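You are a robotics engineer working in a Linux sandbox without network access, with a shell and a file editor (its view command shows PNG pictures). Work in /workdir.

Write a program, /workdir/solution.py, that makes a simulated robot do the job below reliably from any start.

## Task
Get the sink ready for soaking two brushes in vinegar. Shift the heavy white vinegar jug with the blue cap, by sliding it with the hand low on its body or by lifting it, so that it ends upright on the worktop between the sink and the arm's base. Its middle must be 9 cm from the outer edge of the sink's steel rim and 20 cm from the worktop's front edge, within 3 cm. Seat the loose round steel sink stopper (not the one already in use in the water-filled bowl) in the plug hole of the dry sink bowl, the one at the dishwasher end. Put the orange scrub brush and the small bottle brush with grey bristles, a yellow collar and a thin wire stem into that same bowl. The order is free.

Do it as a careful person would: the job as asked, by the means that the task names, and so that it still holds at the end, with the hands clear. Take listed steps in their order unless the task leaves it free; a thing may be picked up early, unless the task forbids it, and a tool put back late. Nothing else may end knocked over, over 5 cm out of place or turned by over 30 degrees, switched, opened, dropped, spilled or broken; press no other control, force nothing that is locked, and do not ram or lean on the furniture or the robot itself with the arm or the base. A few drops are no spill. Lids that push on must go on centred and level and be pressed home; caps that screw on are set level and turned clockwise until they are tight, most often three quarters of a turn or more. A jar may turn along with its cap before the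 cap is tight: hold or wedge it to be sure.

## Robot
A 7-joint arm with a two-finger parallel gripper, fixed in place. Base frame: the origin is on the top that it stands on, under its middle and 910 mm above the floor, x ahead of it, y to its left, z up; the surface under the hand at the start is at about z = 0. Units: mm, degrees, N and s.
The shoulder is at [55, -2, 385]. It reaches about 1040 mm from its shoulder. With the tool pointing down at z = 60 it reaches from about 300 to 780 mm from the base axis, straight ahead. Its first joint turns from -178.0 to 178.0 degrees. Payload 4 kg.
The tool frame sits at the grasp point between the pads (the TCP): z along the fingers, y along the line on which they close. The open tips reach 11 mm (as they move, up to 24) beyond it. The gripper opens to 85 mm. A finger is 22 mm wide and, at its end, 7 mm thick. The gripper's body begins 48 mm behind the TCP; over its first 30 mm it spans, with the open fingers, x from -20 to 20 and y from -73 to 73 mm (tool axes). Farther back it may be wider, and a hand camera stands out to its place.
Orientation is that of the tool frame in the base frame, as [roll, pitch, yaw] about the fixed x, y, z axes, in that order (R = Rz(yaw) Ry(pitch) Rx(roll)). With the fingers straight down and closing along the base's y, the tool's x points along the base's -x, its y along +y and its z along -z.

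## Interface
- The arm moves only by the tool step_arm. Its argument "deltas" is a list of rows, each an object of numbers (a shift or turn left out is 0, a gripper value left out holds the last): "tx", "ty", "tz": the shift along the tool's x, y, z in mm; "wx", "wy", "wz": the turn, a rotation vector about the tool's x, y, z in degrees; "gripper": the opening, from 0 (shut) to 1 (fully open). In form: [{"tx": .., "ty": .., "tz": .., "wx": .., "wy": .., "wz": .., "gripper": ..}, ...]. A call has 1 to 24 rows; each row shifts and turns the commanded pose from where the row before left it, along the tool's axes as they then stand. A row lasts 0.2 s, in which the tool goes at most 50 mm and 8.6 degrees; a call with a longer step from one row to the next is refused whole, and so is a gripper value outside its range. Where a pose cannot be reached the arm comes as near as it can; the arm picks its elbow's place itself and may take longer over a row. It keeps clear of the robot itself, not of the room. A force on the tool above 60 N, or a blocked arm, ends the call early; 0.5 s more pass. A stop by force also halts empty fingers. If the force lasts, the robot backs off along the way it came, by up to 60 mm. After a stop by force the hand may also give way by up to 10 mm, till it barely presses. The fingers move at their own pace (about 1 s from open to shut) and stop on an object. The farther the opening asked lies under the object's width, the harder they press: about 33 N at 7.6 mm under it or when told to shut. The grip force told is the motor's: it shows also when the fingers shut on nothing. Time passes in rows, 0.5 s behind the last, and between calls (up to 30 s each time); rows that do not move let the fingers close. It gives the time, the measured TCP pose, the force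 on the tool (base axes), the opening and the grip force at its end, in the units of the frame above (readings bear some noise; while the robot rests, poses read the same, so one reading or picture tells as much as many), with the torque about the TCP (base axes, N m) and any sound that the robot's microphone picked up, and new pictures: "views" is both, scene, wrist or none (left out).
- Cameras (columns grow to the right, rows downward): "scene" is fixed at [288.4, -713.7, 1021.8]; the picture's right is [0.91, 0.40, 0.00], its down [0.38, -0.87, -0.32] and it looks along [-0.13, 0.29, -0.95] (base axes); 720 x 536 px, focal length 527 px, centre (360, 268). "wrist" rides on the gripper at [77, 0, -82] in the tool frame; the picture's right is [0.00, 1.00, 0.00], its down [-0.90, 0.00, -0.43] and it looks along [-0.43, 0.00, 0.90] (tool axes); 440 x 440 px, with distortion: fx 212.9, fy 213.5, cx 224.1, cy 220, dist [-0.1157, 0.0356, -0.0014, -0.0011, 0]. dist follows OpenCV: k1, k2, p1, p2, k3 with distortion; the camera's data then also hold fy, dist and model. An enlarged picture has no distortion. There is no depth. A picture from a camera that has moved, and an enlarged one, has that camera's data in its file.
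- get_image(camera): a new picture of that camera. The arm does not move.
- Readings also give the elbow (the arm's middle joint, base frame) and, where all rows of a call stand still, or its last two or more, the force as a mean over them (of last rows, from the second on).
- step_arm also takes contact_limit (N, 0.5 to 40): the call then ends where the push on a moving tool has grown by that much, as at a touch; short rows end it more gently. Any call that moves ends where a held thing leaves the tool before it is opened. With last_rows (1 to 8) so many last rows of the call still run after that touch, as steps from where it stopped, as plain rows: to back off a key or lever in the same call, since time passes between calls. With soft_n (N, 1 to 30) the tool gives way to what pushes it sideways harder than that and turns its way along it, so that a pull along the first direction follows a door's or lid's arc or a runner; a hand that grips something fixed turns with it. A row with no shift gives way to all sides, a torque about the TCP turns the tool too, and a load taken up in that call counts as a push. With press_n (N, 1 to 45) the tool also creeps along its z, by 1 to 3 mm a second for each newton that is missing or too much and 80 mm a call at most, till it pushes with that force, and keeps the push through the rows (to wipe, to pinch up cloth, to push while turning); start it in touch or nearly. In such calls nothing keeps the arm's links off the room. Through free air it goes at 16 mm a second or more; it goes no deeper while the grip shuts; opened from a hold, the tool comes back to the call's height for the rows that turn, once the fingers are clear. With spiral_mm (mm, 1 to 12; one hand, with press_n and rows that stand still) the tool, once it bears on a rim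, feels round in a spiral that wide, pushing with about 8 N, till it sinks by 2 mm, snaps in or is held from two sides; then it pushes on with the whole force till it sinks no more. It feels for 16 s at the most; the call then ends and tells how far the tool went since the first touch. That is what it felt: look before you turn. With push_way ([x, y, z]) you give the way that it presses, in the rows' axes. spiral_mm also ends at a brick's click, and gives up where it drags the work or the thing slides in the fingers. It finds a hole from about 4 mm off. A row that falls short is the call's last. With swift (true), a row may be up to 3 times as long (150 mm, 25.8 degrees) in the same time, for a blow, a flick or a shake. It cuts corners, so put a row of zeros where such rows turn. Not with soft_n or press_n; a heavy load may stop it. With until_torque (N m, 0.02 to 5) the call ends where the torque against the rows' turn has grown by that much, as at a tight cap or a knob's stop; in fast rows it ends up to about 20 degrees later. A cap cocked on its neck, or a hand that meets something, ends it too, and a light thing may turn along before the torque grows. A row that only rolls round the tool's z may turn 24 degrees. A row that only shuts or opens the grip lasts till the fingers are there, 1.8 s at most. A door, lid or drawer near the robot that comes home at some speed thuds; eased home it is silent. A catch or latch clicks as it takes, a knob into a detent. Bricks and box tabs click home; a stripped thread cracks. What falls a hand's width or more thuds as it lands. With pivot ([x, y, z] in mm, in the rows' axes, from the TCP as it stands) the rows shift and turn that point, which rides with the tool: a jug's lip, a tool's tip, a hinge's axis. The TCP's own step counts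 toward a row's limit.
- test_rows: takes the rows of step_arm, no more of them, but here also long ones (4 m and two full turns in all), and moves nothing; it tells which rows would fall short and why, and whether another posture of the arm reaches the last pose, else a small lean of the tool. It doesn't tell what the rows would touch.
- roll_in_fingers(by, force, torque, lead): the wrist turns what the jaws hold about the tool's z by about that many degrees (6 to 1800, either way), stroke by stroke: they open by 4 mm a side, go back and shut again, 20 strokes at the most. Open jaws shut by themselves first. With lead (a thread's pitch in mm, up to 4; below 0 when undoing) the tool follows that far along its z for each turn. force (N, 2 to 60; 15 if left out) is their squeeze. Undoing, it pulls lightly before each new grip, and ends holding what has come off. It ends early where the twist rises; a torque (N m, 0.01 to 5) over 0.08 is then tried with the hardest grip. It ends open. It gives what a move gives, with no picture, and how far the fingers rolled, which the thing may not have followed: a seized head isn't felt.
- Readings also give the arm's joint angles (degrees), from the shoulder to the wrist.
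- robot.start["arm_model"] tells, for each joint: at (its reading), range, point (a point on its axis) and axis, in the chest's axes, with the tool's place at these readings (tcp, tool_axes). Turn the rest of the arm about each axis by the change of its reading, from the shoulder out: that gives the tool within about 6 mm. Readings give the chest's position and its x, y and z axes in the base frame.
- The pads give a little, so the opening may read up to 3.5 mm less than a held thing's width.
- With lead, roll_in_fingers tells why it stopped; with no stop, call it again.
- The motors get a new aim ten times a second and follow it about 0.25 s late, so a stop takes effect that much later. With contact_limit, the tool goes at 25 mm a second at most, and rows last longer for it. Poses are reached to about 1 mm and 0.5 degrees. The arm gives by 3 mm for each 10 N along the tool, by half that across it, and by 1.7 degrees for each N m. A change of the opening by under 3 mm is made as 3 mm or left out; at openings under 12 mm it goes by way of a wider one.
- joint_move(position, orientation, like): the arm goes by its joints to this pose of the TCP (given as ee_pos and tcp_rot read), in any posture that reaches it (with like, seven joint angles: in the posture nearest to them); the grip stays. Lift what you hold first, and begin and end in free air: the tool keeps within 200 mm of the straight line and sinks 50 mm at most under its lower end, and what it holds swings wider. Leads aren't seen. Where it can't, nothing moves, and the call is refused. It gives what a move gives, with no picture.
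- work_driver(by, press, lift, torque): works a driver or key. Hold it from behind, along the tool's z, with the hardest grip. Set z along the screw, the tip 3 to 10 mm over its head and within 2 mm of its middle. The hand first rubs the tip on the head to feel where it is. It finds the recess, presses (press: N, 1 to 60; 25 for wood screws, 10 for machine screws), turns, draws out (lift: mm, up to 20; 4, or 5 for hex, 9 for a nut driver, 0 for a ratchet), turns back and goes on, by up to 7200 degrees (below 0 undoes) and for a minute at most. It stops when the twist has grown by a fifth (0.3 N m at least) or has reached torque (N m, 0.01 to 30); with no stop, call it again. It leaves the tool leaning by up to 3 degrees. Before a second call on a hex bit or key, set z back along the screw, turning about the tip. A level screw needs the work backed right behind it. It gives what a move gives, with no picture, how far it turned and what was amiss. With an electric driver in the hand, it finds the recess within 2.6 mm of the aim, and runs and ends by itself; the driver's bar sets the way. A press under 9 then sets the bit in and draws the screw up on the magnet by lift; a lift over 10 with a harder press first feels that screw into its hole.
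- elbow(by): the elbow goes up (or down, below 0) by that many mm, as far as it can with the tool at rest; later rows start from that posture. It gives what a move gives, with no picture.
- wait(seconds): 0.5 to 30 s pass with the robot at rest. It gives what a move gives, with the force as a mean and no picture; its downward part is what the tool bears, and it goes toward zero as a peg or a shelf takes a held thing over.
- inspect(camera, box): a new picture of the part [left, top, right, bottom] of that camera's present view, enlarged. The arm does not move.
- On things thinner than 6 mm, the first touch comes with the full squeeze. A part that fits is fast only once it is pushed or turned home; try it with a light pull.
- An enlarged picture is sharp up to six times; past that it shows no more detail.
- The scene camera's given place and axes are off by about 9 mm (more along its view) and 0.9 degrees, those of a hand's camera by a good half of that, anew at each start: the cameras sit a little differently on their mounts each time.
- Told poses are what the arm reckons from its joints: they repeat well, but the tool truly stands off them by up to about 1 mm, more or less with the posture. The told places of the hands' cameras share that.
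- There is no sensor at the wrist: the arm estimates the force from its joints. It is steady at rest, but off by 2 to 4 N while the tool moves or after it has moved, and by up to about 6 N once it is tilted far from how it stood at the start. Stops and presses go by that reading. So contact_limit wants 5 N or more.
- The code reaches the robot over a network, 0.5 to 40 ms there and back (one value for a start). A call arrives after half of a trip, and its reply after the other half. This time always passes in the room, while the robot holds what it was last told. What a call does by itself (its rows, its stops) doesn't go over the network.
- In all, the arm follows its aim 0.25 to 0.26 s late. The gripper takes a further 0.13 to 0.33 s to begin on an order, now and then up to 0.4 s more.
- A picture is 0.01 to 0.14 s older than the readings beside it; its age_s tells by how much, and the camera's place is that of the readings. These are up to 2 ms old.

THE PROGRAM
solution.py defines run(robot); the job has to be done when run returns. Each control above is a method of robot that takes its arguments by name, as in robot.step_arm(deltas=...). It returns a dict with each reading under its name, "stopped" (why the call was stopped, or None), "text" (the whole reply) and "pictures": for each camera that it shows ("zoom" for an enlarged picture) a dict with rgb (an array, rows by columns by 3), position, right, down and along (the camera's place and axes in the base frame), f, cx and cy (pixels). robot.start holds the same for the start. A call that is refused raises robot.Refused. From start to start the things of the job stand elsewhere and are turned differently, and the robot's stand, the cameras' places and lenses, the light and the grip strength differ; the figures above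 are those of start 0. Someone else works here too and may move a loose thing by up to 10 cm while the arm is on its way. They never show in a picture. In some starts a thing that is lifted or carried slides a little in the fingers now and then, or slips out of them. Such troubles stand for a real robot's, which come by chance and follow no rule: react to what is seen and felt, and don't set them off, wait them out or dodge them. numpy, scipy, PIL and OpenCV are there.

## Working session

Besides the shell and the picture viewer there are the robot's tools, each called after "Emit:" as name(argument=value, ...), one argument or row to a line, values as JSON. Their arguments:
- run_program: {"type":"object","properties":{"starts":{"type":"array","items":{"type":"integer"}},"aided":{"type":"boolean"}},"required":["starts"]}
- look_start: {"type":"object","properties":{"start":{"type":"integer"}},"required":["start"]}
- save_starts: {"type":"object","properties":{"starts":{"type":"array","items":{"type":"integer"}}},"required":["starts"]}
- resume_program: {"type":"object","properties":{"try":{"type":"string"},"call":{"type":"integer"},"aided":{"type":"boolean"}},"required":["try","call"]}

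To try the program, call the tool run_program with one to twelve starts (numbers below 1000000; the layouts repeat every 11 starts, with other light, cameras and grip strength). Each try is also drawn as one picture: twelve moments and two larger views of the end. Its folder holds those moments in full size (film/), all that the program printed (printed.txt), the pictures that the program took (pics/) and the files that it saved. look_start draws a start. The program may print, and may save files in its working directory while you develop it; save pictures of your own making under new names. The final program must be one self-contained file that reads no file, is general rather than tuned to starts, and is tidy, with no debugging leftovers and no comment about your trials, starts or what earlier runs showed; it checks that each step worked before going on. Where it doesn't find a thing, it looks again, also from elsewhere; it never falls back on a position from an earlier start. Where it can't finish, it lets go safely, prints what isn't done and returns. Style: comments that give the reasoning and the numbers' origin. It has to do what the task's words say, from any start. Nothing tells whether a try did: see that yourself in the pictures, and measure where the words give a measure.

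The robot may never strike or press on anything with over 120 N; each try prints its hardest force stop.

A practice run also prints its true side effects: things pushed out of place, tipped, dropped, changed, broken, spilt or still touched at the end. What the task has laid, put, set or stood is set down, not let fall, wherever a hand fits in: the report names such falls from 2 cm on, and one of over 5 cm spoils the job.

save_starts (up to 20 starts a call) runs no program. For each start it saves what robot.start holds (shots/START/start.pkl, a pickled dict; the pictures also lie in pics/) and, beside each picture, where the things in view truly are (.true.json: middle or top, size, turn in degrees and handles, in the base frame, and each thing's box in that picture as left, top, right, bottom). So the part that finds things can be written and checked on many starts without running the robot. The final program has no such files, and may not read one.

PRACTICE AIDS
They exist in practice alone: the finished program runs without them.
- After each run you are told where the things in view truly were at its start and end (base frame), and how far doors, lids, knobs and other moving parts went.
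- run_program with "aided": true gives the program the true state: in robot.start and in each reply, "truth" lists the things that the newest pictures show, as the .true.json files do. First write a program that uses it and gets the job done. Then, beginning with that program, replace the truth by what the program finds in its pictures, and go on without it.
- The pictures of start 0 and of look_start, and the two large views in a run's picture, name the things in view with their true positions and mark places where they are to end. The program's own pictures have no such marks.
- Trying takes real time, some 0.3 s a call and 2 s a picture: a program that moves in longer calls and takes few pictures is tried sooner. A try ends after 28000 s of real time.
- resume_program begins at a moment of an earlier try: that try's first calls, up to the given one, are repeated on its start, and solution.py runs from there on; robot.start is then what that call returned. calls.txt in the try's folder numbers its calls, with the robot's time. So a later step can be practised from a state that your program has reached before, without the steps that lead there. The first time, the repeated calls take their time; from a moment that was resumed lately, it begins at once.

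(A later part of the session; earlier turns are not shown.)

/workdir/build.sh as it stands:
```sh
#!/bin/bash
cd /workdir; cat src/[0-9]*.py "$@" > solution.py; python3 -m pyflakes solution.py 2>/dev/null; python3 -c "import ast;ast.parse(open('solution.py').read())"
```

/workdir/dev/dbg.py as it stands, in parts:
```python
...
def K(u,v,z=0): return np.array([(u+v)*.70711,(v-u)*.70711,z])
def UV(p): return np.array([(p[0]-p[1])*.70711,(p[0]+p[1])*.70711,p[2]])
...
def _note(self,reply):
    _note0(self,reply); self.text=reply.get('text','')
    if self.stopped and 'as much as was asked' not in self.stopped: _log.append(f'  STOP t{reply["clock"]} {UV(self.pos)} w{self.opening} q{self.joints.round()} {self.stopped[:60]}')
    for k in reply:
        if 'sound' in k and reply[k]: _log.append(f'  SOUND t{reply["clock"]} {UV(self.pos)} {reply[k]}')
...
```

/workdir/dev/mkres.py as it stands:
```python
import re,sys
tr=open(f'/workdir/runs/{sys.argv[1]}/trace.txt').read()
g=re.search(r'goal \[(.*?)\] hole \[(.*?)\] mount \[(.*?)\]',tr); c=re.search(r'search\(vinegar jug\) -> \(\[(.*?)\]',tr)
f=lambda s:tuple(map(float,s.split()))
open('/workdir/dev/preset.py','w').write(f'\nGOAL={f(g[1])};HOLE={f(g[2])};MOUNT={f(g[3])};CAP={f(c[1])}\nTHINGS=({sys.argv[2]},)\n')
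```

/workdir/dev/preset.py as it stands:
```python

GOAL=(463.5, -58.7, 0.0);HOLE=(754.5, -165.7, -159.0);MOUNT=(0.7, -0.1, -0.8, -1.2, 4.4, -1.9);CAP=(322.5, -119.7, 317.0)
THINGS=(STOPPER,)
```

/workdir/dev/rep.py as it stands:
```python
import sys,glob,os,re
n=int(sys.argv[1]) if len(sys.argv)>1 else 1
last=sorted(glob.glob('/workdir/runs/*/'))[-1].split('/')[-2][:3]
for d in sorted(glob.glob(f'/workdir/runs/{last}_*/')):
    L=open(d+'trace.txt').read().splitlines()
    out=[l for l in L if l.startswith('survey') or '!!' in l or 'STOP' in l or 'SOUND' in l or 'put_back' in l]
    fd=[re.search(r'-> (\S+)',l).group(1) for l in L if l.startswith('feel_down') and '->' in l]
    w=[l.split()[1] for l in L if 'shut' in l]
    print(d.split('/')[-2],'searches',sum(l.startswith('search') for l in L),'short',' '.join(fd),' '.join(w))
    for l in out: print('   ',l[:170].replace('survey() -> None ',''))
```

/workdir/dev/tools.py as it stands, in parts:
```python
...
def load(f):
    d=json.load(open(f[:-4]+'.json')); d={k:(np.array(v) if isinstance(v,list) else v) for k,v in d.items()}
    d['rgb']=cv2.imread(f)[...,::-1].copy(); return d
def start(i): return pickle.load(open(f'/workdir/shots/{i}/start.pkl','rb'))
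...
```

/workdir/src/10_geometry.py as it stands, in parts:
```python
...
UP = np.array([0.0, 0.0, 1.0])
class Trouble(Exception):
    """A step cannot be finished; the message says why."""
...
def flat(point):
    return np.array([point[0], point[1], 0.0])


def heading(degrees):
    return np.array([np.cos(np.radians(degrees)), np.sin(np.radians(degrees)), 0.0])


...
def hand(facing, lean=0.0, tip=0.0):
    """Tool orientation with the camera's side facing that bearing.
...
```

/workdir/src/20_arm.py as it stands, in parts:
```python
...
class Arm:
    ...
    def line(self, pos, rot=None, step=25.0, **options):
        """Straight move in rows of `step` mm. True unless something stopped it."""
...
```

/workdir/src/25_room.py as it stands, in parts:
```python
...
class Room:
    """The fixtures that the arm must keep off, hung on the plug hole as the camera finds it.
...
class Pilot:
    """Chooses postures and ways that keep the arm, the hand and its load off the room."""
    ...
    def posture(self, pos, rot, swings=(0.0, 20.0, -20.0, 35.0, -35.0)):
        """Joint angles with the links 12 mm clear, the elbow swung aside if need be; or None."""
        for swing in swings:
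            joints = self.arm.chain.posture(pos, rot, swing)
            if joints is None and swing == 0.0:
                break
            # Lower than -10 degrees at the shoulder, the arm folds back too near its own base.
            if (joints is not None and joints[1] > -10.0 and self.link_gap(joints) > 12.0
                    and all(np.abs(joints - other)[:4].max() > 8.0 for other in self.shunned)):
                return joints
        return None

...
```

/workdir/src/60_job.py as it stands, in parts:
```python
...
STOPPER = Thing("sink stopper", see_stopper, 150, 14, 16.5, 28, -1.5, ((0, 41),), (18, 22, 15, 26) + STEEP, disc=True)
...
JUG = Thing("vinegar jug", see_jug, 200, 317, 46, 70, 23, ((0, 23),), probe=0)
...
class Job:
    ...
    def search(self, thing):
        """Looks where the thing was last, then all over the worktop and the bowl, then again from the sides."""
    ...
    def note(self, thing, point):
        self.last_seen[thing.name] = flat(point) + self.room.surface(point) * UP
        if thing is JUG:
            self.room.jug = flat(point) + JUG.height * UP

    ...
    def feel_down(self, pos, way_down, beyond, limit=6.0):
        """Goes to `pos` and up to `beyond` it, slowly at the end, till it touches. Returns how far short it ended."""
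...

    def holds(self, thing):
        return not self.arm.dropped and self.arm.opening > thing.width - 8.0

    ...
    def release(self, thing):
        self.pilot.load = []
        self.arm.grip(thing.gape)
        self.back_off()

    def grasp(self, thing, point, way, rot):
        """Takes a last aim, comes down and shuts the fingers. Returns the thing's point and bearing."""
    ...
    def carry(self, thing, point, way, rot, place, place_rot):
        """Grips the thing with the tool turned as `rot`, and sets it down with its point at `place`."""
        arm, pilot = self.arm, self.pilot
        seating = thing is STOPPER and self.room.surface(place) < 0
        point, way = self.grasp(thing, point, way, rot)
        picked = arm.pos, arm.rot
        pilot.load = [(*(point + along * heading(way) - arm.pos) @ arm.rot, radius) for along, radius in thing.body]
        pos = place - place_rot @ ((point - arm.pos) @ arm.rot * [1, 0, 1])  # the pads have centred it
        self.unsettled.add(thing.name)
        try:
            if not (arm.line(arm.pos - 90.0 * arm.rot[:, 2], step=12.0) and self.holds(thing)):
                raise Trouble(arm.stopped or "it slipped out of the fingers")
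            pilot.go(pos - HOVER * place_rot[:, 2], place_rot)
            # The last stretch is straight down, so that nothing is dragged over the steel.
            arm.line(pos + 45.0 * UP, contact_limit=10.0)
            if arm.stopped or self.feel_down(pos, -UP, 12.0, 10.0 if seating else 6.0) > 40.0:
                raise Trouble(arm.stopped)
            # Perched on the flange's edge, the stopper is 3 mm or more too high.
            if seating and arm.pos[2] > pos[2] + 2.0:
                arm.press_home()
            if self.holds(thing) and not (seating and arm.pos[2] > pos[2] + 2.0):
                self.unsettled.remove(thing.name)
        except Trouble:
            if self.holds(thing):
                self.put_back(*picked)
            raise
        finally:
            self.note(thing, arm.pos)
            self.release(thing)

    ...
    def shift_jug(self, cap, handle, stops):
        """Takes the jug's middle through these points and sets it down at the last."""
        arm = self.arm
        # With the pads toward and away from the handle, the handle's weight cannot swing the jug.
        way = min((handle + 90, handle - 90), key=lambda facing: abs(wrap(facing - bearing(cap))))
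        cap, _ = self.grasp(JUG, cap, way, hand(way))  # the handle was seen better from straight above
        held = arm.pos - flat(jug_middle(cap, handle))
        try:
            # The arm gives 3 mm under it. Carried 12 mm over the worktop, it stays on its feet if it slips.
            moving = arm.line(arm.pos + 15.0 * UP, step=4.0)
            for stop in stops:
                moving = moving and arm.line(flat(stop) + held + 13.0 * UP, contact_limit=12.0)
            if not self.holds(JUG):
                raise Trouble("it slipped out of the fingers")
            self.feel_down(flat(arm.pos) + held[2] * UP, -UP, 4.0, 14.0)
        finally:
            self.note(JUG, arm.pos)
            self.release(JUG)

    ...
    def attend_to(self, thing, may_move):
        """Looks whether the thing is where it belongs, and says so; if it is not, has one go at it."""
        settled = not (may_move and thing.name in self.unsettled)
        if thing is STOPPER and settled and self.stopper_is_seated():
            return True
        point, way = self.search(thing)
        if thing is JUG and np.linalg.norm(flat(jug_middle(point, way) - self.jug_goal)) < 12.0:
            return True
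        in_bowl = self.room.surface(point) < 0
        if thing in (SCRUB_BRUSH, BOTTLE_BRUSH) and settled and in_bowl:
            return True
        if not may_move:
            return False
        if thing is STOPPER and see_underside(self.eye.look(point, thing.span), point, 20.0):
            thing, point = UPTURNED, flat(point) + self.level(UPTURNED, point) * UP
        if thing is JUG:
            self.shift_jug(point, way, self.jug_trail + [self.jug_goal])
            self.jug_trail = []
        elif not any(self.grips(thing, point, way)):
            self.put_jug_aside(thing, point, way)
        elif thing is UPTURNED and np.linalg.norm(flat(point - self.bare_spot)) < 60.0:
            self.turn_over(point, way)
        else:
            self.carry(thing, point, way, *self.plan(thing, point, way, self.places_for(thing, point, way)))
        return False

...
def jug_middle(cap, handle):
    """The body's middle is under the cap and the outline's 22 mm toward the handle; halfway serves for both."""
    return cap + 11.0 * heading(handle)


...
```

```bash
cd /workdir; python3 - <<'E'
p='src/25_room.py'; s=open(p).read()
s=s.replace("Lower than -10 degrees at the shoulder","Lower than -5 degrees at the shoulder").replace("joints[1] > -10.0","joints[1] > -5.0")
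open(p,'w').write(s)
p='src/60_job.py'; s=open(p).read()
s=s.replace('''    def holds(self, thing):
''','''    def set_down(self, pos, beyond, limit):
        """Lowers the load till it is borne. The force is only an estimate, so an early touch is felt for twice."""
        short = self.feel_down(pos, -UP, beyond, limit)
        return short if short < 10.0 else self.feel_down(pos, -UP, beyond, limit)

    def holds(self, thing):
''')
s=s.replace("self.feel_down(pos, -UP, 12.0, 10.0 if seating else 6.0) > 40.0","self.set_down(pos, 12.0, 10.0 if seating else 6.0) > 40.0")
old=s[s.index("        try:\n            # The arm gives 3 mm under it."):s.index("        finally:\n            self.note(JUG, arm.pos)")]
new='''        self.unsettled.add(JUG.name)
        try:
            # The arm gives 3 mm under it. Lifted by 25 mm it is well clear, yet stays on its feet if it slips.
            moving = arm.line(arm.pos + 28.0 * UP, step=5.0)
            for stop in stops:
                moving = moving and arm.line(flat(stop) + held + 26.0 * UP, contact_limit=12.0)
            if not self.holds(JUG):
                raise Trouble("it slipped out of the fingers")
            self.set_down(flat(arm.pos) + held[2] * UP, 4.0, 14.0)
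            self.unsettled.remove(JUG.name)
'''
s=s.replace(old,new)
s=s.replace("        if thing is JUG and np.linalg.norm(flat(jug_middle(point, way) - self.jug_goal)) < 12.0:","        if thing is JUG and settled and np.linalg.norm(flat(jug_middle(point, way) - self.jug_goal)) < 12.0:")
open(p,'w').write(s)
E
./build.sh dev/dbg.py; sed -n '/def shift_jug/,/def put_jug_aside/p' src/60_job.py
```

```text
    def shift_jug(self, cap, handle, stops):
        """Takes the jug's middle through these points and sets it down at the last."""
        arm = self.arm
        # With the pads toward and away from the handle, the handle's weight cannot swing the jug.
        way = min((handle + 90, handle - 90), key=lambda facing: abs(wrap(facing - bearing(cap))))
        cap, _ = self.grasp(JUG, cap, way, hand(way))  # the handle was seen better from straight above
        held = arm.pos - flat(jug_middle(cap, handle))
        self.unsettled.add(JUG.name)
        try:
            # The arm gives 3 mm under it. Lifted by 25 mm it is well clear, yet stays on its feet if it slips.
            moving = arm.line(arm.pos + 28.0 * UP, step=5.0)
            for stop in stops:
                moving = moving and arm.line(flat(stop) + held + 26.0 * UP, contact_limit=12.0)
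            if not self.holds(JUG):
                raise Trouble("it slipped out of the fingers")
            self.set_down(flat(arm.pos) + held[2] * UP, 4.0, 14.0)
            self.unsettled.remove(JUG.name)
        finally:
            self.note(JUG, arm.pos)
            self.release(JUG)

    def put_jug_aside(self, thing, point, way):
```

Emit:
run_program(
  starts=[111,112,113,114,115,116,117,118,119,120,121,122],
)

```text
start 111: the program ran to its end; ended at 273 s after 128 calls; force stops 0; side effects: none; picture: runs/042_start111/film.png
truly, at the start (base frame, mm): cleaning vinegar jug middle [168.0, -270.0, 157.0], turned 136.0 degrees; sink-side worktop top [293.0, -364.0, 0.0], turned 135.0 degrees; sink stopper middle [179.0, -548.0, 14.0], turned -39.0 degrees; right plug hole top [416.0, -650.0, -176.0], turned 135.0 degrees; bottle brush middle [45.0, -542.0, 15.0], turned 126.0 degrees; right sink bowl top [411.0, -672.0, -159.0], turned 135.0 degrees; scrub brush middle [25.0, -584.0, 27.0], turned 135.0 degrees; vinegar jug cap middle [180.0, -288.0, 309.0], turned 136.0 degrees; big plastic cup middle [280.0, -175.0, 142.0], turned 180.0 degrees; big plastic cup middle [280.0, -175.0, 122.0], turned 112.0 degrees; big plastic cup middle [280.0, -175.0, 103.0], turned 135.0 degrees; crumpled plastic wrap middle [101.0, -476.0, 19.0]; rinse aid cap middle [-36.0, -573.0, 121.0], turned 135.0 degrees; dish brush middle [11.0, -680.0, 123.0], turned -45.0 degrees; rinse aid bottle middle [-36.0, -573.0, 72.0], turned 135.0 degrees; golf ball middle [8.0, -617.0, 39.0], turned 135.0 degrees
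truly, at the end (base frame, mm): cleaning vinegar jug middle [276.0, -361.0, 157.0], turned 136.0 degrees; sink stopper middle [417.0, -650.0, -162.0], turned -9.0 degrees; right plug hole top [416.0, -650.0, -176.0], turned 135.0 degrees; bottle brush middle [452.0, -589.0, -146.0], turned 121.0 degrees; right sink bowl top [411.0, -672.0, -159.0], turned 135.0 degrees; scrub brush middle [533.0, -616.0, -149.0], turned -48.0 degrees; vinegar jug cap middle [289.0, -378.0, 309.0], turned 136.0 degrees; big plastic cup middle [280.0, -175.0, 142.0], turned 180.0 degrees; big plastic cup middle [280.0, -175.0, 122.0], turned 112.0 degrees; big plastic cup middle [280.0, -175.0, 103.0], turned 135.0 degrees
truly, parts that move: pull-down spray head slides from 0 (shut) to 60 (open) mm: -0 at the start, -0 to -0 on the way, -0 at the end; soap dispenser pump slides from 0 (shut) to 14 (open) mm: -0 at the start, -0 to -0 on the way, -0 at the end; tap heat collar turns from 0 (shut) to 60 (open) degrees: 0 at the start, 0 to 0 on the way, 0 at the end; tap lever turns from 0 (shut) to 40 (open) degrees: 0 at the start, 0 to 0 on the way, 0 at the end
All is in place.

start 112: the program ran to its end; ended at 259 s after 126 calls; force stops 0; side effects: none; picture: runs/042_start112/film.png
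truly, at the start (base frame, mm): cleaning vinegar jug middle [168.0, -270.0, 157.0], turned 136.0 degrees; sink-side worktop top [293.0, -364.0, 0.0], turned 135.0 degrees; sink stopper middle [201.0, -530.0, 14.0], turned -153.0 degrees; right plug hole top [416.0, -650.0, -176.0], turned 135.0 degrees; bottle brush middle [45.0, -542.0, 15.0], turned 126.0 degrees; right sink bowl top [411.0, -672.0, -159.0], turned 135.0 degrees; scrub brush middle [25.0, -584.0, 27.0], turned 135.0 degrees; rinse aid cap middle [-36.0, -573.0, 121.0], turned 135.0 degrees; spray bottle trigger middle [-278.0, -236.0, 225.0], turned to -0.0 degrees (shut 0.0, open 20.0); rinse aid bottle middle [-36.0, -573.0, 72.0], turned 135.0 degrees; dish brush middle [11.0, -680.0, 123.0], turned -45.0 degrees; spray bottle middle [-304.0, -262.0, 135.0], turned -135.0 degrees; vinegar jug cap middle [180.0, -288.0, 309.0], turned 136.0 degrees; golf ball middle [8.0, -617.0, 39.0], turned 135.0 degrees; sink caddy middle [-5.0, -610.0, 48.0], turned 135.0 degrees; crumpled plastic wrap middle [101.0, -476.0, 19.0]
truly, at the end (base frame, mm): cleaning vinegar jug middle [276.0, -359.0, 157.0], turned 136.0 degrees; sink stopper middle [417.0, -650.0, -162.0], turned -154.0 degrees; right plug hole top [416.0, -650.0, -176.0], turned 135.0 degrees; bottle brush middle [428.0, -641.0, -149.0], turned 142.0 degrees; right sink bowl top [411.0, -672.0, -159.0], turned 135.0 degrees; scrub brush middle [487.0, -566.0, -150.0], turned -46.0 degrees; vinegar jug cap middle [289.0, -376.0, 309.0], turned 136.0 degrees; big plastic cup middle [280.0, -175.0, 142.0], turned 180.0 degrees; big plastic cup middle [280.0, -175.0, 122.0], turned 112.0 degrees; big plastic cup middle [280.0, -175.0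, 103.0], turned 135.0 degrees
truly, parts that move: spray bottle trigger turns from 0 (shut) to 20 (open) degrees: -0 at the start, -0 to -0 on the way, -0 at the end; pull-down spray head slides from 0 (shut) to 60 (open) mm: -0 at the start, -0 to -0 on the way, -0 at the end; soap dispenser pump slides from 0 (shut) to 14 (open) mm: -0 at the start, -0 to -0 on the way, -0 at the end; tap lever turns from 0 (shut) to 40 (open) degrees: 0 at the start, 0 to 0 on the way, 0 at the end; tap spout turns from 0 (shut) to -75 (open) degrees: 0 at the start, 0 to 0 on the way, 0 at the end
All is in place.

start 113: the program ran to its end; ended at 247 s after 123 calls; force stops 0; side effects: none; picture: runs/042_start113/film.png
truly, at the start (base frame, mm): cleaning vinegar jug middle [169.0, -321.0, 157.0], turned 31.0 degrees; sink-side worktop top [293.0, -364.0, 0.0], turned 135.0 degrees; sink stopper middle [139.0, -603.0, 14.0], turned 135.0 degrees; right plug hole top [416.0, -650.0, -176.0], turned 135.0 degrees; bottle brush middle [45.0, -542.0, 15.0], turned 126.0 degrees; right sink bowl top [411.0, -672.0, -159.0], turned 135.0 degrees; scrub brush middle [25.0, -584.0, 27.0], turned 135.0 degrees; vinegar jug cap middle [149.0, -328.0, 309.0], turned 31.0 degrees; rinse aid cap middle [-36.0, -573.0, 121.0], turned 135.0 degrees; rinse aid bottle middle [-36.0, -573.0, 72.0], turned 135.0 degrees; dish brush middle [11.0, -680.0, 123.0], turned -45.0 degrees; crumpled plastic wrap middle [101.0, -476.0, 19.0]; golf ball middle [8.0, -617.0, 39.0], turned 135.0 degrees; sink caddy middle [-5.0, -610.0, 48.0], turned 135.0 degrees; caddy drip tray middle [-4.0, -608.0, 2.0], turned 135.0 degrees; straw brush middle [33.0, -721.0, 89.0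], turned -47.0 degrees
truly, at the end (base frame, mm): cleaning vinegar jug middle [293.0, -363.0, 157.0], turned 31.0 degrees; sink stopper middle [417.0, -650.0, -162.0], turned 153.0 degrees; right plug hole top [416.0, -650.0, -176.0], turned 135.0 degrees; bottle brush middle [460.0, -599.0, -146.0], turned 135.0 degrees; right sink bowl top [411.0, -672.0, -159.0], turned 135.0 degrees; scrub brush middle [486.0, -566.0, -150.0], turned -48.0 degrees; vinegar jug cap middle [272.0, -371.0, 309.0], turned 31.0 degrees; big plastic cup middle [280.0, -175.0, 142.0], turned 180.0 degrees; big plastic cup middle [280.0, -175.0, 122.0], turned 112.0 degrees; big plastic cup middle [280.0, -175.0, 103.0], turned 135.0 degrees
truly, parts that move: pull-down spray head slides from 0 (shut) to 60 (open) mm: -0 at the start, -0 to -0 on the way, -0 at the end; soap dispenser pump slides from 0 (shut) to 14 (open) mm: -0 at the start, -0 to -0 on the way, -0 at the end; tap heat collar turns from 0 (shut) to 60 (open) degrees: 0 at the start, 0 to 0 on the way, 0 at the end; tap lever turns from 0 (shut) to 40 (open) degrees: 0 at the start, 0 to 0 on the way, 0 at the end; tap spout turns from 0 (shut) to -75 (open) degrees: 0 at the start, 0 to 0 on the way, 0 at the end
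All is in place.

start 114: the program ran to its end; ended at 268 s after 127 calls; force stops 0; side effects: none; picture: runs/042_start114/film.png
truly, at the start (base frame, mm): cleaning vinegar jug middle [135.0, -292.0, 157.0], turned 130.0 degrees; sink-side worktop top [293.0, -364.0, 0.0], turned 135.0 degrees; sink stopper middle [194.0, -522.0, 14.0], turned 37.0 degrees; right plug hole top [416.0, -650.0, -176.0], turned 135.0 degrees; bottle brush middle [45.0, -542.0, 15.0], turned 126.0 degrees; right sink bowl top [411.0, -672.0, -159.0], turned 135.0 degrees; scrub brush middle [25.0, -584.0, 27.0], turned 135.0 degrees; vinegar jug cap middle [145.0, -311.0, 309.0], turned 130.0 degrees; rinse aid cap middle [-36.0, -573.0, 121.0], turned 135.0 degrees; dish brush middle [11.0, -680.0, 123.0], turned -45.0 degrees; rinse aid bottle middle [-36.0, -573.0, 72.0], turned 135.0 degrees; crumpled plastic wrap middle [101.0, -476.0, 19.0]; golf ball middle [8.0, -617.0, 39.0], turned 135.0 degrees; straw brush middle [33.0, -721.0, 89.0], turned -47.0 degrees; sink caddy middle [-5.0, -610.0, 48.0], turned 135.0 degrees; spout brush middle [69.0, -731.0, 106.0], turned -47.0 degrees
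truly, at the end (base frame, mm): cleaning vinegar jug middle [282.0, -363.0, 157.0], turned 130.0 degrees; sink stopper middle [416.0, -651.0, -162.0], turned 6.0 degrees; right plug hole top [416.0, -650.0, -176.0], turned 135.0 degrees; bottle brush middle [450.0, -588.0, -146.0], turned 118.0 degrees; right sink bowl top [411.0, -672.0, -159.0], turned 135.0 degrees; scrub brush middle [532.0, -617.0, -149.0], turned -47.0 degrees; vinegar jug cap middle [293.0, -382.0, 309.0], turned 130.0 degrees; big plastic cup middle [280.0, -175.0, 142.0], turned 180.0 degrees; big plastic cup middle [280.0, -175.0, 122.0], turned 112.0 degrees; big plastic cup middle [280.0, -175.0, 103.0], turned 135.0 degrees
truly, parts that move: pull-down spray head slides from 0 (shut) to 60 (open) mm: -0 at the start, -0 to -0 on the way, -0 at the end; soap dispenser pump slides from 0 (shut) to 14 (open) mm: -0 at the start, -0 to -0 on the way, -0 at the end; tap heat collar turns from 0 (shut) to 60 (open) degrees: 0 at the start, 0 to 0 on the way, 0 at the end; tap lever turns from 0 (shut) to 40 (open) degrees: 0 at the start, 0 to 0 on the way, 0 at the end
All is in place.

start 115: the program ran to its end; ended at 265 s after 129 calls; force stops 0; side effects: none; picture: runs/042_start115/film.png
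truly, at the start (base frame, mm): cleaning vinegar jug middle [146.0, -312.0, 157.0], turned 24.0 degrees; sink-side worktop top [293.0, -364.0, 0.0], turned 135.0 degrees; sink stopper middle [174.0, -543.0, 14.0], turned -38.0 degrees; right plug hole top [416.0, -650.0, -176.0], turned 135.0 degrees; bottle brush middle [45.0, -542.0, 15.0], turned 126.0 degrees; right sink bowl top [411.0, -672.0, -159.0], turned 135.0 degrees; scrub brush middle [25.0, -584.0, 27.0], turned 135.0 degrees; vinegar jug cap middle [125.0, -317.0, 309.0], turned 24.0 degrees; rinse aid cap middle [-36.0, -573.0, 121.0], turned 135.0 degrees; rinse aid bottle middle [-36.0, -573.0, 72.0], turned 135.0 degrees; dish brush middle [11.0, -680.0, 123.0], turned -45.0 degrees; spray bottle trigger middle [-278.0, -236.0, 225.0], turned to -0.0 degrees (shut 0.0, open 20.0); golf ball middle [8.0, -617.0, 39.0], turned 135.0 degrees; crumpled plastic wrap middle [101.0, -476.0, 19.0]; sink caddy middle [-5.0, -610.0, 48.0], turned 135.0 degrees; straw brush middle [33.0, -721.0, 89.0], turned -47.0 degrees
truly, at the end (base frame, mm): cleaning vinegar jug middle [291.0, -366.0, 157.0], turned 24.0 degrees; sink stopper middle [416.0, -649.0, -162.0], turned -53.0 degrees; right plug hole top [416.0, -650.0, -176.0], turned 135.0 degrees; bottle brush middle [437.0, -645.0, -149.0], turned 127.0 degrees; right sink bowl top [411.0, -672.0, -159.0], turned 135.0 degrees; scrub brush middle [484.0, -566.0, -150.0], turned -46.0 degrees; vinegar jug cap middle [270.0, -372.0, 309.0], turned 24.0 degrees; big plastic cup middle [280.0, -175.0, 142.0], turned 180.0 degrees; big plastic cup middle [280.0, -175.0, 122.0], turned 112.0 degrees; big plastic cup middle [280.0, -175.0, 103.0],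 turned 135.0 degrees
truly, parts that move: spray bottle trigger turns from 0 (shut) to 20 (open) degrees: -0 at the start, -0 to -0 on the way, -0 at the end; pull-down spray head slides from 0 (shut) to 60 (open) mm: -0 at the start, -0 to -0 on the way, -0 at the end; soap dispenser pump slides from 0 (shut) to 14 (open) mm: -0 at the start, -0 to -0 on the way, -0 at the end; tap heat collar turns from 0 (shut) to 60 (open) degrees: 0 at the start, 0 to 0 on the way, 0 at the end; tap lever turns from 0 (shut) to 40 (open) degrees: 0 at the start, 0 to 0 on the way, 0 at the end; tap spout turns from 0 (shut) to -75 (open) degrees: 0 at the start, 0 to 0 on the way, 0 at the end
All is in place.

start 116: the program ran to its end; ended at 267 s after 126 calls; force stops 0; side effects: none; picture: runs/042_start116/film.png
truly, at the start (base frame, mm): cleaning vinegar jug middle [148.0, -310.0, 157.0], turned -44.0 degrees; sink-side worktop top [293.0, -364.0, 0.0], turned 135.0 degrees; sink stopper middle [187.0, -531.0, 14.0], turned 81.0 degrees; right plug hole top [416.0, -650.0, -176.0], turned 135.0 degrees; bottle brush middle [45.0, -542.0, 15.0], turned 126.0 degrees; right sink bowl top [411.0, -672.0, -159.0], turned 135.0 degrees; scrub brush middle [25.0, -584.0, 27.0], turned 135.0 degrees; vinegar jug cap middle [135.0, -292.0, 309.0], turned -44.0 degrees; rinse aid cap middle [-36.0, -573.0, 121.0], turned 135.0 degrees; dish brush middle [11.0, -680.0, 123.0], turned -45.0 degrees; rinse aid bottle middle [-36.0, -573.0, 72.0], turned 135.0 degrees; crumpled plastic wrap middle [101.0, -476.0, 19.0]; golf ball middle [8.0, -617.0, 39.0], turned 135.0 degrees; straw brush middle [33.0, -721.0, 89.0], turned -47.0 degrees; sink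 caddy middle [-5.0, -610.0, 48.0], turned 135.0 degrees; spout brush middle [69.0, -731.0, 106.0], turned -47.0 degrees
truly, at the end (base frame, mm): cleaning vinegar jug middle [290.0, -377.0, 157.0], turned -43.0 degrees; sink stopper middle [417.0, -650.0, -162.0], turned 82.0 degrees; right plug hole top [416.0, -650.0, -176.0], turned 135.0 degrees; bottle brush middle [432.0, -641.0, -149.0], turned 142.0 degrees; right sink bowl top [411.0, -672.0, -159.0], turned 135.0 degrees; scrub brush middle [486.0, -565.0, -150.0], turned -46.0 degrees; vinegar jug cap middle [277.0, -360.0, 309.0], turned -43.0 degrees; big plastic cup middle [280.0, -175.0, 142.0], turned 180.0 degrees; big plastic cup middle [280.0, -175.0, 122.0], turned 112.0 degrees; big plastic cup middle [280.0, -175.0, 103.0], turned 135.0 degrees
truly, parts that move: pull-down spray head slides from 0 (shut) to 60 (open) mm: -0 at the start, -0 to -0 on the way, -0 at the end; soap dispenser pump slides from 0 (shut) to 14 (open) mm: -0 at the start, -0 to -0 on the way, -0 at the end; tap heat collar turns from 0 (shut) to 60 (open) degrees: 0 at the start, 0 to 0 on the way, 0 at the end; tap lever turns from 0 (shut) to 40 (open) degrees: 0 at the start, 0 to 0 on the way, 0 at the end; tap spout turns from 0 (shut) to -75 (open) degrees: 0 at the start, 0 to 0 on the way, 0 at the end; spray bottle trigger turns from 0 (shut) to 20 (open) degrees: -0 at the start, -0 to -0 on the way, -0 at the end
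All is in place.

start 117: the program ran to its end; ended at 384 s after 173 calls; force stops 0; side effects: none; picture: runs/042_start117/film.png
truly, at the start (base frame, mm): cleaning vinegar jug middle [131.0, -311.0, 157.0], turned 138.0 degrees; sink-side worktop top [293.0, -364.0, 0.0], turned 135.0 degrees; sink stopper middle [139.0, -603.0, 14.0], turned 135.0 degrees; right plug hole top [416.0, -650.0, -176.0], turned 135.0 degrees; bottle brush middle [45.0, -542.0, 15.0], turned 126.0 degrees; right sink bowl top [411.0, -672.0, -159.0], turned 135.0 degrees; scrub brush middle [25.0, -584.0, 27.0], turned 135.0 degrees; vinegar jug cap middle [144.0, -328.0, 309.0], turned 138.0 degrees; rinse aid cap middle [-36.0, -573.0, 121.0], turned 135.0 degrees; big plastic cup middle [280.0, -175.0, 142.0], turned 180.0 degrees; crumpled plastic wrap middle [101.0, -476.0, 19.0]; big plastic cup middle [280.0, -175.0, 122.0], turned 112.0 degrees; dish brush middle [11.0, -680.0, 123.0], turned -45.0 degrees; big plastic cup middle [280.0, -175.0, 103.0], turned 135.0 degrees; rinse aid bottle middle [-36.0, -573.0, 72.0], turned 135.0 degrees; golf ball middle [8.0, -617.0, 39.0], turned 135.0 degrees
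truly, at the end (base frame, mm): cleaning vinegar jug middle [274.0, -363.0, 157.0], turned 140.0 degrees; sink stopper middle [416.0, -652.0, -162.0], turned 161.0 degrees; right plug hole top [416.0, -650.0, -176.0], turned 135.0 degrees; bottle brush middle [419.0, -563.0, -145.0], turned 45.0 degrees; right sink bowl top [411.0, -672.0, -159.0], turned 135.0 degrees; scrub brush middle [532.0, -618.0, -149.0], turned -46.0 degrees; vinegar jug cap middle [288.0, -380.0, 309.0], turned 140.0 degrees; big plastic cup middle [280.0, -175.0, 142.0], turned 180.0 degrees; big plastic cup middle [280.0, -175.0, 122.0], turned 112.0 degrees; big plastic cup middle [280.0, -175.0, 103.0], turned 135.0 degrees
truly, parts that move: pull-down spray head slides from 0 (shut) to 60 (open) mm: -0 at the start, -0 to -0 on the way, -0 at the end; soap dispenser pump slides from 0 (shut) to 14 (open) mm: -0 at the start, -0 to -0 on the way, -0 at the end; tap heat collar turns from 0 (shut) to 60 (open) degrees: 0 at the start, 0 to 0 on the way, 0 at the end; tap lever turns from 0 (shut) to 40 (open) degrees: 0 at the start, 0 to 0 on the way, 0 at the end
All is in place.

start 118: the program ran to its end; ended at 267 s after 125 calls; force stops 0; side effects: none; picture: runs/042_start118/film.png
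truly, at the start (base frame, mm): cleaning vinegar jug middle [154.0, -299.0, 157.0], turned 133.0 degrees; sink-side worktop top [293.0, -364.0, 0.0], turned 135.0 degrees; sink stopper middle [139.0, -603.0, 14.0], turned 135.0 degrees; right plug hole top [416.0, -650.0, -176.0], turned 135.0 degrees; bottle brush middle [45.0, -542.0, 15.0], turned 126.0 degrees; right sink bowl top [411.0, -672.0, -159.0], turned 135.0 degrees; scrub brush middle [25.0, -584.0, 27.0], turned 135.0 degrees; vinegar jug cap middle [165.0, -318.0, 309.0], turned 133.0 degrees; crumpled plastic wrap middle [101.0, -476.0, 19.0]; big plastic cup middle [280.0, -175.0, 142.0], turned 180.0 degrees; big plastic cup middle [280.0, -175.0, 122.0], turned 112.0 degrees; pull-down spray head middle [401.0, -726.0, 198.0], slid to -0.0 (shut 0.0, open 60.0); big plastic cup middle [280.0, -175.0, 103.0], turned 135.0 degrees; rinse aid cap middle [-36.0, -573.0, 121.0], turned 135.0 degrees; dish brush middle [11.0, -680.0, 123.0], turned -45.0 degrees; spout brush middle [69.0, -731.0, 106.0], turned -47.0 degrees
truly, at the end (base frame, mm): cleaning vinegar jug middle [281.0, -364.0, 157.0], turned 134.0 degrees; sink stopper middle [418.0, -651.0, -162.0], turned 151.0 degrees; right plug hole top [416.0, -650.0, -176.0], turned 135.0 degrees; bottle brush middle [456.0, -587.0, -146.0], turned 131.0 degrees; right sink bowl top [411.0, -672.0, -159.0], turned 135.0 degrees; scrub brush middle [485.0, -564.0, -150.0], turned -46.0 degrees; vinegar jug cap middle [293.0, -382.0, 309.0], turned 134.0 degrees; big plastic cup middle [280.0, -175.0, 142.0], turned 180.0 degrees; big plastic cup middle [280.0, -175.0, 122.0], turned 112.0 degrees; big plastic cup middle [280.0, -175.0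, 103.0], turned 135.0 degrees
truly, parts that move: pull-down spray head slides from 0 (shut) to 60 (open) mm: -0 at the start, -0 to -0 on the way, -0 at the end; soap dispenser pump slides from 0 (shut) to 14 (open) mm: -0 at the start, -0 to -0 on the way, -0 at the end; tap heat collar turns from 0 (shut) to 60 (open) degrees: 0 at the start, 0 to 0 on the way, 0 at the end; tap lever turns from 0 (shut) to 40 (open) degrees: 0 at the start, 0 to 0 on the way, 0 at the end
All is in place.

start 119: the program ran to its end; ended at 256 s after 127 calls; force stops 0; side effects: none; picture: runs/042_start119/film.png
truly, at the start (base frame, mm): cleaning vinegar jug middle [150.0, -321.0, 157.0], turned -129.0 degrees; sink-side worktop top [293.0, -364.0, 0.0], turned 135.0 degrees; sink stopper middle [194.0, -534.0, 14.0], turned 28.0 degrees; right plug hole top [416.0, -650.0, -176.0], turned 135.0 degrees; bottle brush middle [45.0, -542.0, 15.0], turned 126.0 degrees; right sink bowl top [411.0, -672.0, -159.0], turned 135.0 degrees; scrub brush middle [25.0, -584.0, 27.0], turned 135.0 degrees; vinegar jug cap middle [166.0, -307.0, 309.0], turned -129.0 degrees; big plastic cup middle [280.0, -175.0, 142.0], turned 180.0 degrees; big plastic cup middle [280.0, -175.0, 122.0], turned 112.0 degrees; big plastic cup middle [280.0, -175.0, 103.0], turned 135.0 degrees; crumpled plastic wrap middle [101.0, -476.0, 19.0]; rinse aid cap middle [-36.0, -573.0, 121.0], turned 135.0 degrees; pull-down spray head middle [401.0, -726.0, 198.0], slid to -0.0 (shut 0.0, open 60.0); dish brush middle [11.0, -680.0, 123.0], turned -45.0 degrees; rinse aid bottle middle [-36.0, -573.0, 72.0], turned 135.0 degrees
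truly, at the end (base frame, mm): cleaning vinegar jug middle [278.0, -374.0, 157.0], turned -129.0 degrees; sink stopper middle [416.0, -650.0, -162.0], turned 15.0 degrees; right plug hole top [416.0, -650.0, -176.0], turned 135.0 degrees; bottle brush middle [429.0, -641.0, -149.0], turned 141.0 degrees; right sink bowl top [411.0, -672.0, -159.0], turned 135.0 degrees; scrub brush middle [533.0, -615.0, -149.0], turned -48.0 degrees; vinegar jug cap middle [295.0, -360.0, 309.0], turned -129.0 degrees; big plastic cup middle [280.0, -175.0, 142.0], turned 180.0 degrees; big plastic cup middle [280.0, -175.0, 122.0], turned 112.0 degrees; big plastic cup middle [280.0, -175.0, 103.0], turned 135.0 degrees
truly, parts that move: pull-down spray head slides from 0 (shut) to 60 (open) mm: -0 at the start, -0 to -0 on the way, -0 at the end; soap dispenser pump slides from 0 (shut) to 14 (open) mm: -0 at the start, -0 to -0 on the way, -0 at the end; tap heat collar turns from 0 (shut) to 60 (open) degrees: 0 at the start, 0 to 0 on the way, 0 at the end; tap lever turns from 0 (shut) to 40 (open) degrees: 0 at the start, 0 to 0 on the way, 0 at the end; tap spout turns from 0 (shut) to -75 (open) degrees: 0 at the start, 0 to 0 on the way, 0 at the end
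All is in place.

start 120: the program ran to its end; ended at 256 s after 124 calls; force stops 0; side effects: none; picture: runs/042_start120/film.png
truly, at the start (base frame, mm): cleaning vinegar jug middle [151.0, -314.0, 157.0], turned -146.0 degrees; sink-side worktop top [293.0, -364.0, 0.0], turned 135.0 degrees; sink stopper middle [139.0, -603.0, 14.0], turned 135.0 degrees; right plug hole top [416.0, -650.0, -176.0], turned 135.0 degrees; bottle brush middle [45.0, -542.0, 15.0], turned 126.0 degrees; right sink bowl top [411.0, -672.0, -159.0], turned 135.0 degrees; scrub brush middle [25.0, -584.0, 27.0], turned 135.0 degrees; vinegar jug cap middle [171.0, -305.0, 309.0], turned -146.0 degrees; big plastic cup middle [280.0, -175.0, 142.0], turned 180.0 degrees; big plastic cup middle [280.0, -175.0, 122.0], turned 112.0 degrees; big plastic cup middle [280.0, -175.0, 103.0], turned 135.0 degrees; crumpled plastic wrap middle [101.0, -476.0, 19.0]; pull-down spray head middle [401.0, -726.0, 198.0], slid to -0.0 (shut 0.0, open 60.0); rinse aid cap middle [-36.0, -573.0, 121.0], turned 135.0 degrees; dish brush middle [11.0, -680.0, 123.0], turned -45.0 degrees
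truly, at the end (base frame, mm): cleaning vinegar jug middle [280.0, -365.0, 157.0], turned -146.0 degrees; sink stopper middle [418.0, -652.0, -160.0], turned 152.0 degrees; right plug hole top [416.0, -650.0, -176.0], turned 135.0 degrees; bottle brush middle [428.0, -642.0, -149.0], turned 141.0 degrees; right sink bowl top [411.0, -672.0, -159.0], turned 135.0 degrees; scrub brush middle [485.0, -564.0, -150.0], turned -46.0 degrees; vinegar jug cap middle [300.0, -357.0, 309.0], turned -146.0 degrees; big plastic cup middle [280.0, -175.0, 142.0], turned 180.0 degrees; big plastic cup middle [280.0, -175.0, 122.0], turned 112.0 degrees; big plastic cup middle [280.0, -175.0, 103.0], turned 135.0 degrees
truly, parts that move: pull-down spray head slides from 0 (shut) to 60 (open) mm: -0 at the start, -0 to -0 on the way, -0 at the end; soap dispenser pump slides from 0 (shut) to 14 (open) mm: -0 at the start, -0 to -0 on the way, -0 at the end; tap spout turns from 0 (shut) to -75 (open) degrees: 0 at the start, 0 to 0 on the way, 0 at the end
All is in place.

start 121: the program ran to its end; ended at 249 s after 124 calls; force stops 0; side effects: none; picture: runs/042_start121/film.png
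truly, at the start (base frame, mm): cleaning vinegar jug middle [137.0, -312.0, 157.0], turned -123.0 degrees; sink-side worktop top [293.0, -364.0, 0.0], turned 135.0 degrees; sink stopper middle [139.0, -603.0, 14.0], turned 135.0 degrees; right plug hole top [416.0, -650.0, -176.0], turned 135.0 degrees; bottle brush middle [45.0, -542.0, 15.0], turned 126.0 degrees; right sink bowl top [411.0, -672.0, -159.0], turned 135.0 degrees; scrub brush middle [25.0, -584.0, 27.0], turned 135.0 degrees; vinegar jug cap middle [152.0, -296.0, 309.0], turned -123.0 degrees; big plastic cup middle [280.0, -175.0, 142.0], turned 180.0 degrees; big plastic cup middle [280.0, -175.0, 122.0], turned 112.0 degrees; big plastic cup middle [280.0, -175.0, 103.0], turned 135.0 degrees; crumpled plastic wrap middle [101.0, -476.0, 19.0]; pull-down spray head middle [401.0, -726.0, 198.0], slid to -0.0 (shut 0.0, open 60.0)
truly, at the end (base frame, mm): cleaning vinegar jug middle [275.0, -376.0, 157.0], turned -121.0 degrees; sink stopper middle [418.0, -650.0, -162.0], turned 151.0 degrees; right plug hole top [416.0, -650.0, -176.0], turned 135.0 degrees; bottle brush middle [460.0, -595.0, -146.0], turned 135.0 degrees; right sink bowl top [411.0, -672.0, -159.0], turned 135.0 degrees; scrub brush middle [484.0, -564.0, -150.0], turned -47.0 degrees; vinegar jug cap middle [289.0, -360.0, 309.0], turned -121.0 degrees; big plastic cup middle [280.0, -175.0, 142.0], turned 180.0 degrees; big plastic cup middle [280.0, -175.0, 122.0], turned 112.0 degrees; big plastic cup middle [280.0, -175.0, 103.0], turned 135.0 degrees
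truly, parts that move: pull-down spray head slides from 0 (shut) to 60 (open) mm: -0 at the start, -0 to -0 on the way, -0 at the end; soap dispenser pump slides from 0 (shut) to 14 (open) mm: -0 at the start, -0 to -0 on the way, -0 at the end; tap spout turns from 0 (shut) to -75 (open) degrees: 0 at the start, 0 to 0 on the way, 0 at the end; spray bottle trigger turns from 0 (shut) to 20 (open) degrees: -0 at the start, -0 to -0 on the way, -0 at the end
All is in place.

start 122: the program ran to its end; ended at 276 s after 129 calls; force stops 0; side effects: none; picture: runs/042_start122/film.png
truly, at the start (base frame, mm): cleaning vinegar jug middle [168.0, -270.0, 157.0], turned 136.0 degrees; sink-side worktop top [293.0, -364.0, 0.0], turned 135.0 degrees; sink stopper middle [179.0, -548.0, 14.0], turned -39.0 degrees; right plug hole top [416.0, -650.0, -176.0], turned 135.0 degrees; bottle brush middle [45.0, -542.0, 15.0], turned 126.0 degrees; right sink bowl top [411.0, -672.0, -159.0], turned 135.0 degrees; scrub brush middle [25.0, -584.0, 27.0], turned 135.0 degrees; vinegar jug cap middle [180.0, -288.0, 309.0], turned 136.0 degrees; big plastic cup middle [280.0, -175.0, 142.0], turned 180.0 degrees; big plastic cup middle [280.0, -175.0, 122.0], turned 112.0 degrees; big plastic cup middle [280.0, -175.0, 103.0], turned 135.0 degrees; pull-down spray head middle [401.0, -726.0, 198.0], slid to -0.0 (shut 0.0, open 60.0)
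truly, at the end (base frame, mm): cleaning vinegar jug middle [285.0, -367.0, 157.0], turned 138.0 degrees; sink stopper middle [416.0, -650.0, -162.0], turned -10.0 degrees; right plug hole top [416.0, -650.0, -176.0], turned 135.0 degrees; bottle brush middle [458.0, -598.0, -146.0], turned 135.0 degrees; right sink bowl top [411.0, -672.0, -159.0], turned 135.0 degrees; scrub brush middle [485.0, -563.0, -150.0], turned -46.0 degrees; vinegar jug cap middle [299.0, -384.0, 309.0], turned 138.0 degrees; big plastic cup middle [280.0, -175.0, 142.0], turned 180.0 degrees; big plastic cup middle [280.0, -175.0, 122.0], turned 112.0 degrees; big plastic cup middle [280.0, -175.0, 103.0], turned 135.0 degrees
truly, parts that move: pull-down spray head slides from 0 (shut) to 60 (open) mm: -0 at the start, -0 to -0 on the way, -0 at the end; soap dispenser pump slides from 0 (shut) to 14 (open) mm: -0 at the start, -0 to -0 on the way, -0 at the end; tap spout turns from 0 (shut) to -75 (open) degrees: 0 at the start, 0 to 0 on the way, 0 at the end
All is in place.
```

```bash
cd /workdir; python3 dev/rep.py | grep -v "goal \["; grep "REFUSED\|POSTURE\|press " runs/042_*/trace.txt | cut -c1-170
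```

```text
042_start111 searches 8 short -0.2 -0.2 1.2 -0.1 0.1 -2.6 0.6 0.3 w16.8 w22.8 w6.7 w45.1
042_start112 searches 8 short -0.2 -0.5 3.0 -2.3 -0.0 -2.2 0.1 0.1 w16.8 w22.8 w6.9 w45.2
042_start113 searches 8 short -0.3 0.4 -1.5 2.8 -0.3 -2.7 -0.9 0.4 w16.4 w22.8 w6.8 w45.6
042_start114 searches 8 short -0.0 -0.3 -1.6 3.0 0.6 -2.7 0.2 0.1 w16.7 w22.8 w6.8 w45.6
042_start115 searches 8 short -0.7 -0.6 4.2 -3.4 -0.3 -3.2 0.3 0.1 w16.4 w22.6 w6.6 w45.6
042_start116 searches 8 short -0.5 -0.5 0.1 0.8 -0.4 -2.3 0.7 0.0 w16.4 w22.9 w6.8 w45.6
042_start117 searches 10 short 0.6 5.3 -1.0 6.8 -0.8 1.0 0.3 2.1 0.5 -1.6 0.0 6.1 w16.5 w16.0 w16.5 w22.8 w6.8 w45.2
042_start118 searches 8 short -0.9 -0.4 5.5 -4.6 -0.5 -2.9 -0.1 0.5 w16.3 w22.8 w6.8 w45.1
042_start119 searches 8 short -0.3 0.8 -4.5 3.4 -0.1 -2.2 0.5 0.3 w16.3 w23.2 w6.8 w46.0
042_start120 searches 8 short -1.2 1.8 1.6 -1.4 -0.3 -2.4 -0.2 -0.3 w16.4 w22.8 w6.8 w46.0
042_start121 searches 8 short -0.3 -0.1 -1.8 -0.2 0.0 -2.1 0.7 -0.1 w16.4 w22.8 w6.8 w46.0
042_start122 searches 8 short -1.2 -0.7 -5.9 0.1 -0.7 -2.2 0.2 0.6 w16.8 w25.7 w24.0 w6.8 w45.2
runs/042_start117/trace.txt:  press [ 753.3 -165.5 -130.3] -> [ 749.7 -160.9 -130.7] F[-6.  -8.3 11.1] w16.5 "clock: 120.0\nee_pos: [416.3, -643.9, -130.7]\ntcp_rot: [179
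runs/042_start117/trace.txt:  press [ 754.  -166.1 -130. ] -> [ 756.7 -164.2 -132.8] F[-7.   4.2  9.4] w16.0 "clock: 179.0\nee_pos: [419.0, -651.2, -132.8]\ntcp_rot: [-17
```

```bash
cd /workdir; sed -n 44,62p runs/042_start120/calls.txt; head -12 runs/042_start120/trace.txt | cut -c1-160; python3 dev/mkres.py 042_start120 STOPPER
cat > dev/seat.py <<'E'

def run(robot):
    pics={c:robot.get_image(camera=c)["pictures"][c] for c in ("wrist","scene")}
    robot.start["pictures"]=pics
    job=Job(robot); arm=job.arm
    job.room=room=Room(K(*HOLE),-45.0); job.pilot=Pilot(job.arm,room); job.eye.mount=np.array(MOUNT)
    job.note(JUG,K(*CAP))
    def truth():
        t=robot.get_image(camera='wrist')['truth']
        for x in t:
            if 'stopper' in str(x.get('name','')) : return UV(np.array(x['middle'],float))-[753.8,-165.5,0]
    def circle(radius,n=8.0):
        ring=[np.zeros(3)]+[radius*heading(w) for w in range(0,391,30)]+[np.zeros(3)]
        rows=[dict(zip(("tx","ty","tz"),(s@arm.rot).tolist())) for s in np.diff(ring,axis=0)]
        arm._note(robot.step_arm(deltas=rows+[{}]*2,press_n=n,push_way=(-UP@arm.rot).tolist()))
    rot=hand(-57,18); out=[]
    try:
      for mode,off,d in TRIALS:
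        point,way=job.search(STOPPER) if not out else (point,-57.)
        job.note(STOPPER,K(754,-165,-161))
        try: point,_=job.grasp(STOPPER,K(754,-165,-161),-57.,rot)
        except Trouble as e: out.append(f'miss {e}'); continue
        rel=(point-arm.pos)@arm.rot*[1,0,1]
        place=K(753.8,-165.5,-162)+off*heading(-45+d)
        pos=place-rot@rel
        arm.line(arm.pos+35*UP); arm.line(pos+30*UP,rot)
        s=job.feel_down(pos,-UP,12.0,10.0)
        if mode: circle(mode)
        s2=arm.pos[2]-pos[2]; f=UV(arm.force)
        job.release(STOPPER)
        out.append(f'mode {mode} off {off} dir {d}: short {s:.1f} after {s2:.1f} F{f} -> {truth()}')
    finally:
        open('seat.txt','w').write('\n'.join(out)+'\n')
def _unused(): pass
point=None
E
cat >> dev/preset.py <<'E'
TRIALS=[(m,o,d) for o in (3.5,5.5) for d in (0,90,180,270) for m in (0,4.0)]
E
sed -i 's/        point,way=job.search(STOPPER) if not out else (point,-57.)\n//' dev/seat.py; sed -i '/point,way=job.search/d' dev/seat.py; ./build.sh dev/dbg.py dev/preset.py dev/seat.py; python3 -c "
import json;print(str(json.load(open('shots/0/pics/000_scene.true.json')))[:400])" 2>/dev/null || ls shots/0 shots/0/pics
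```

```text
44 87.8 s step_arm
45 90.0 s step_arm
46 92.7 s joint_move
47 94.3 s joint_move
48 95.9 s joint_move
49 100.5 s step_arm
50 102.0 s step_arm
51 104.7 s step_arm
52 105.8 s step_arm
53 107.5 s step_arm
54 108.9 s joint_move
55 108.9 s inspect
56 111.3 s joint_move
57 113.0 s joint_move
58 113.0 s inspect
59 115.5 s joint_move
60 115.5 s inspect
61 117.0 s step_arm
62 122.0 s joint_move
find_sink() -> Room [ 749.6 -164.9 -159. ] -45.0  cpu4
search(vinegar jug) -> ([334.3 -96.  317. ], -144.0)  cpu0
survey() -> None goal [460.6 -49.9   0. ] hole [ 752.3 -164.  -159. ] mount [-0.4  0.1  0.1 -2.3 -3.5 -5.1] cpu16
search(sink stopper) -> ([ 523.3 -327.2   14. ], -77.1)  cpu1
plan(sink stopper) -> (hand(-77,18,-0), [ 752.3 -164.  -162. ], hand(-62,18,-0))  cpu0
take_aim(sink stopper) -> ([ 524.2 -326.4   14. ], -77.1)  cpu1
feel_down([ 521.4 -324.6   39.2]) -> -1.2 F[1.  0.1 3. ] w27.9 el[ 316. -187.  607.] cpu0
  shut w16.4 at [ 522.7 -325.8   39.1]
feel_down([ 750.7 -163.5 -136.9]) -> 1.8 F[0.9 0.2 1.4] w16.4 el[445. -79. 384.] cpu0
search(scrub brush) -> ([ 474.8 -395.6   10. ], 134.4)  cpu0
plan(scrub brush) -> (hand(134,10,6), [ 692.3  -54.  -149. ], hand(-45,10,-0))  cpu0
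take_aim(scrub brush) -> ([ 477.  -396.2   26.7], 134.6)  cpu1
{'time_s': 0.0, 'things': [{'name': 'cleaning vinegar jug', 'centre': [137.0, -312.0, 157.0], 'size': [139.0, 152.0, 314.0], 'yaw': -123.0, 'tilt': 0, 'foot_top_z': [0.0, 314.0], 'handles': [[107.0, -359.0, 220.0]], 'box': [343, 149, 429, 275]}, {'name': 'sink-side worktop', 'top': [293.0, -364.0, 0.0], 'size': [140.0, 280.0], 'yaw': 135.0}, {'name': 'sink stopper', 'centre': [139.0, -603.0, 14.0]
```

```bash
cd /workdir; sed -i "s/return UV(np.array(x\['middle'\],float))-\[753.8,-165.5,0\]/return (UV(np.array(x['centre'],float))-[753.8,-165.5,0]).round(1).tolist(),x.get('tilt')/" dev/seat.py; sed -i "s/t=robot.get_image(camera='wrist')\['truth'\]/t=robot.get_image(camera='wrist')['truth']; t=t['things'] if isinstance(t,dict) else t/" dev/seat.py; ./build.sh dev/dbg.py dev/preset.py dev/seat.py; grep -n "truth" dev/seat.py
```

```text
8:    def truth():
9:        t=robot.get_image(camera='wrist')['truth']; t=t['things'] if isinstance(t,dict) else t
30:        out.append(f'mode {mode} off {off} dir {d}: short {s:.1f} after {s2:.1f} F{f} -> {truth()}')
```

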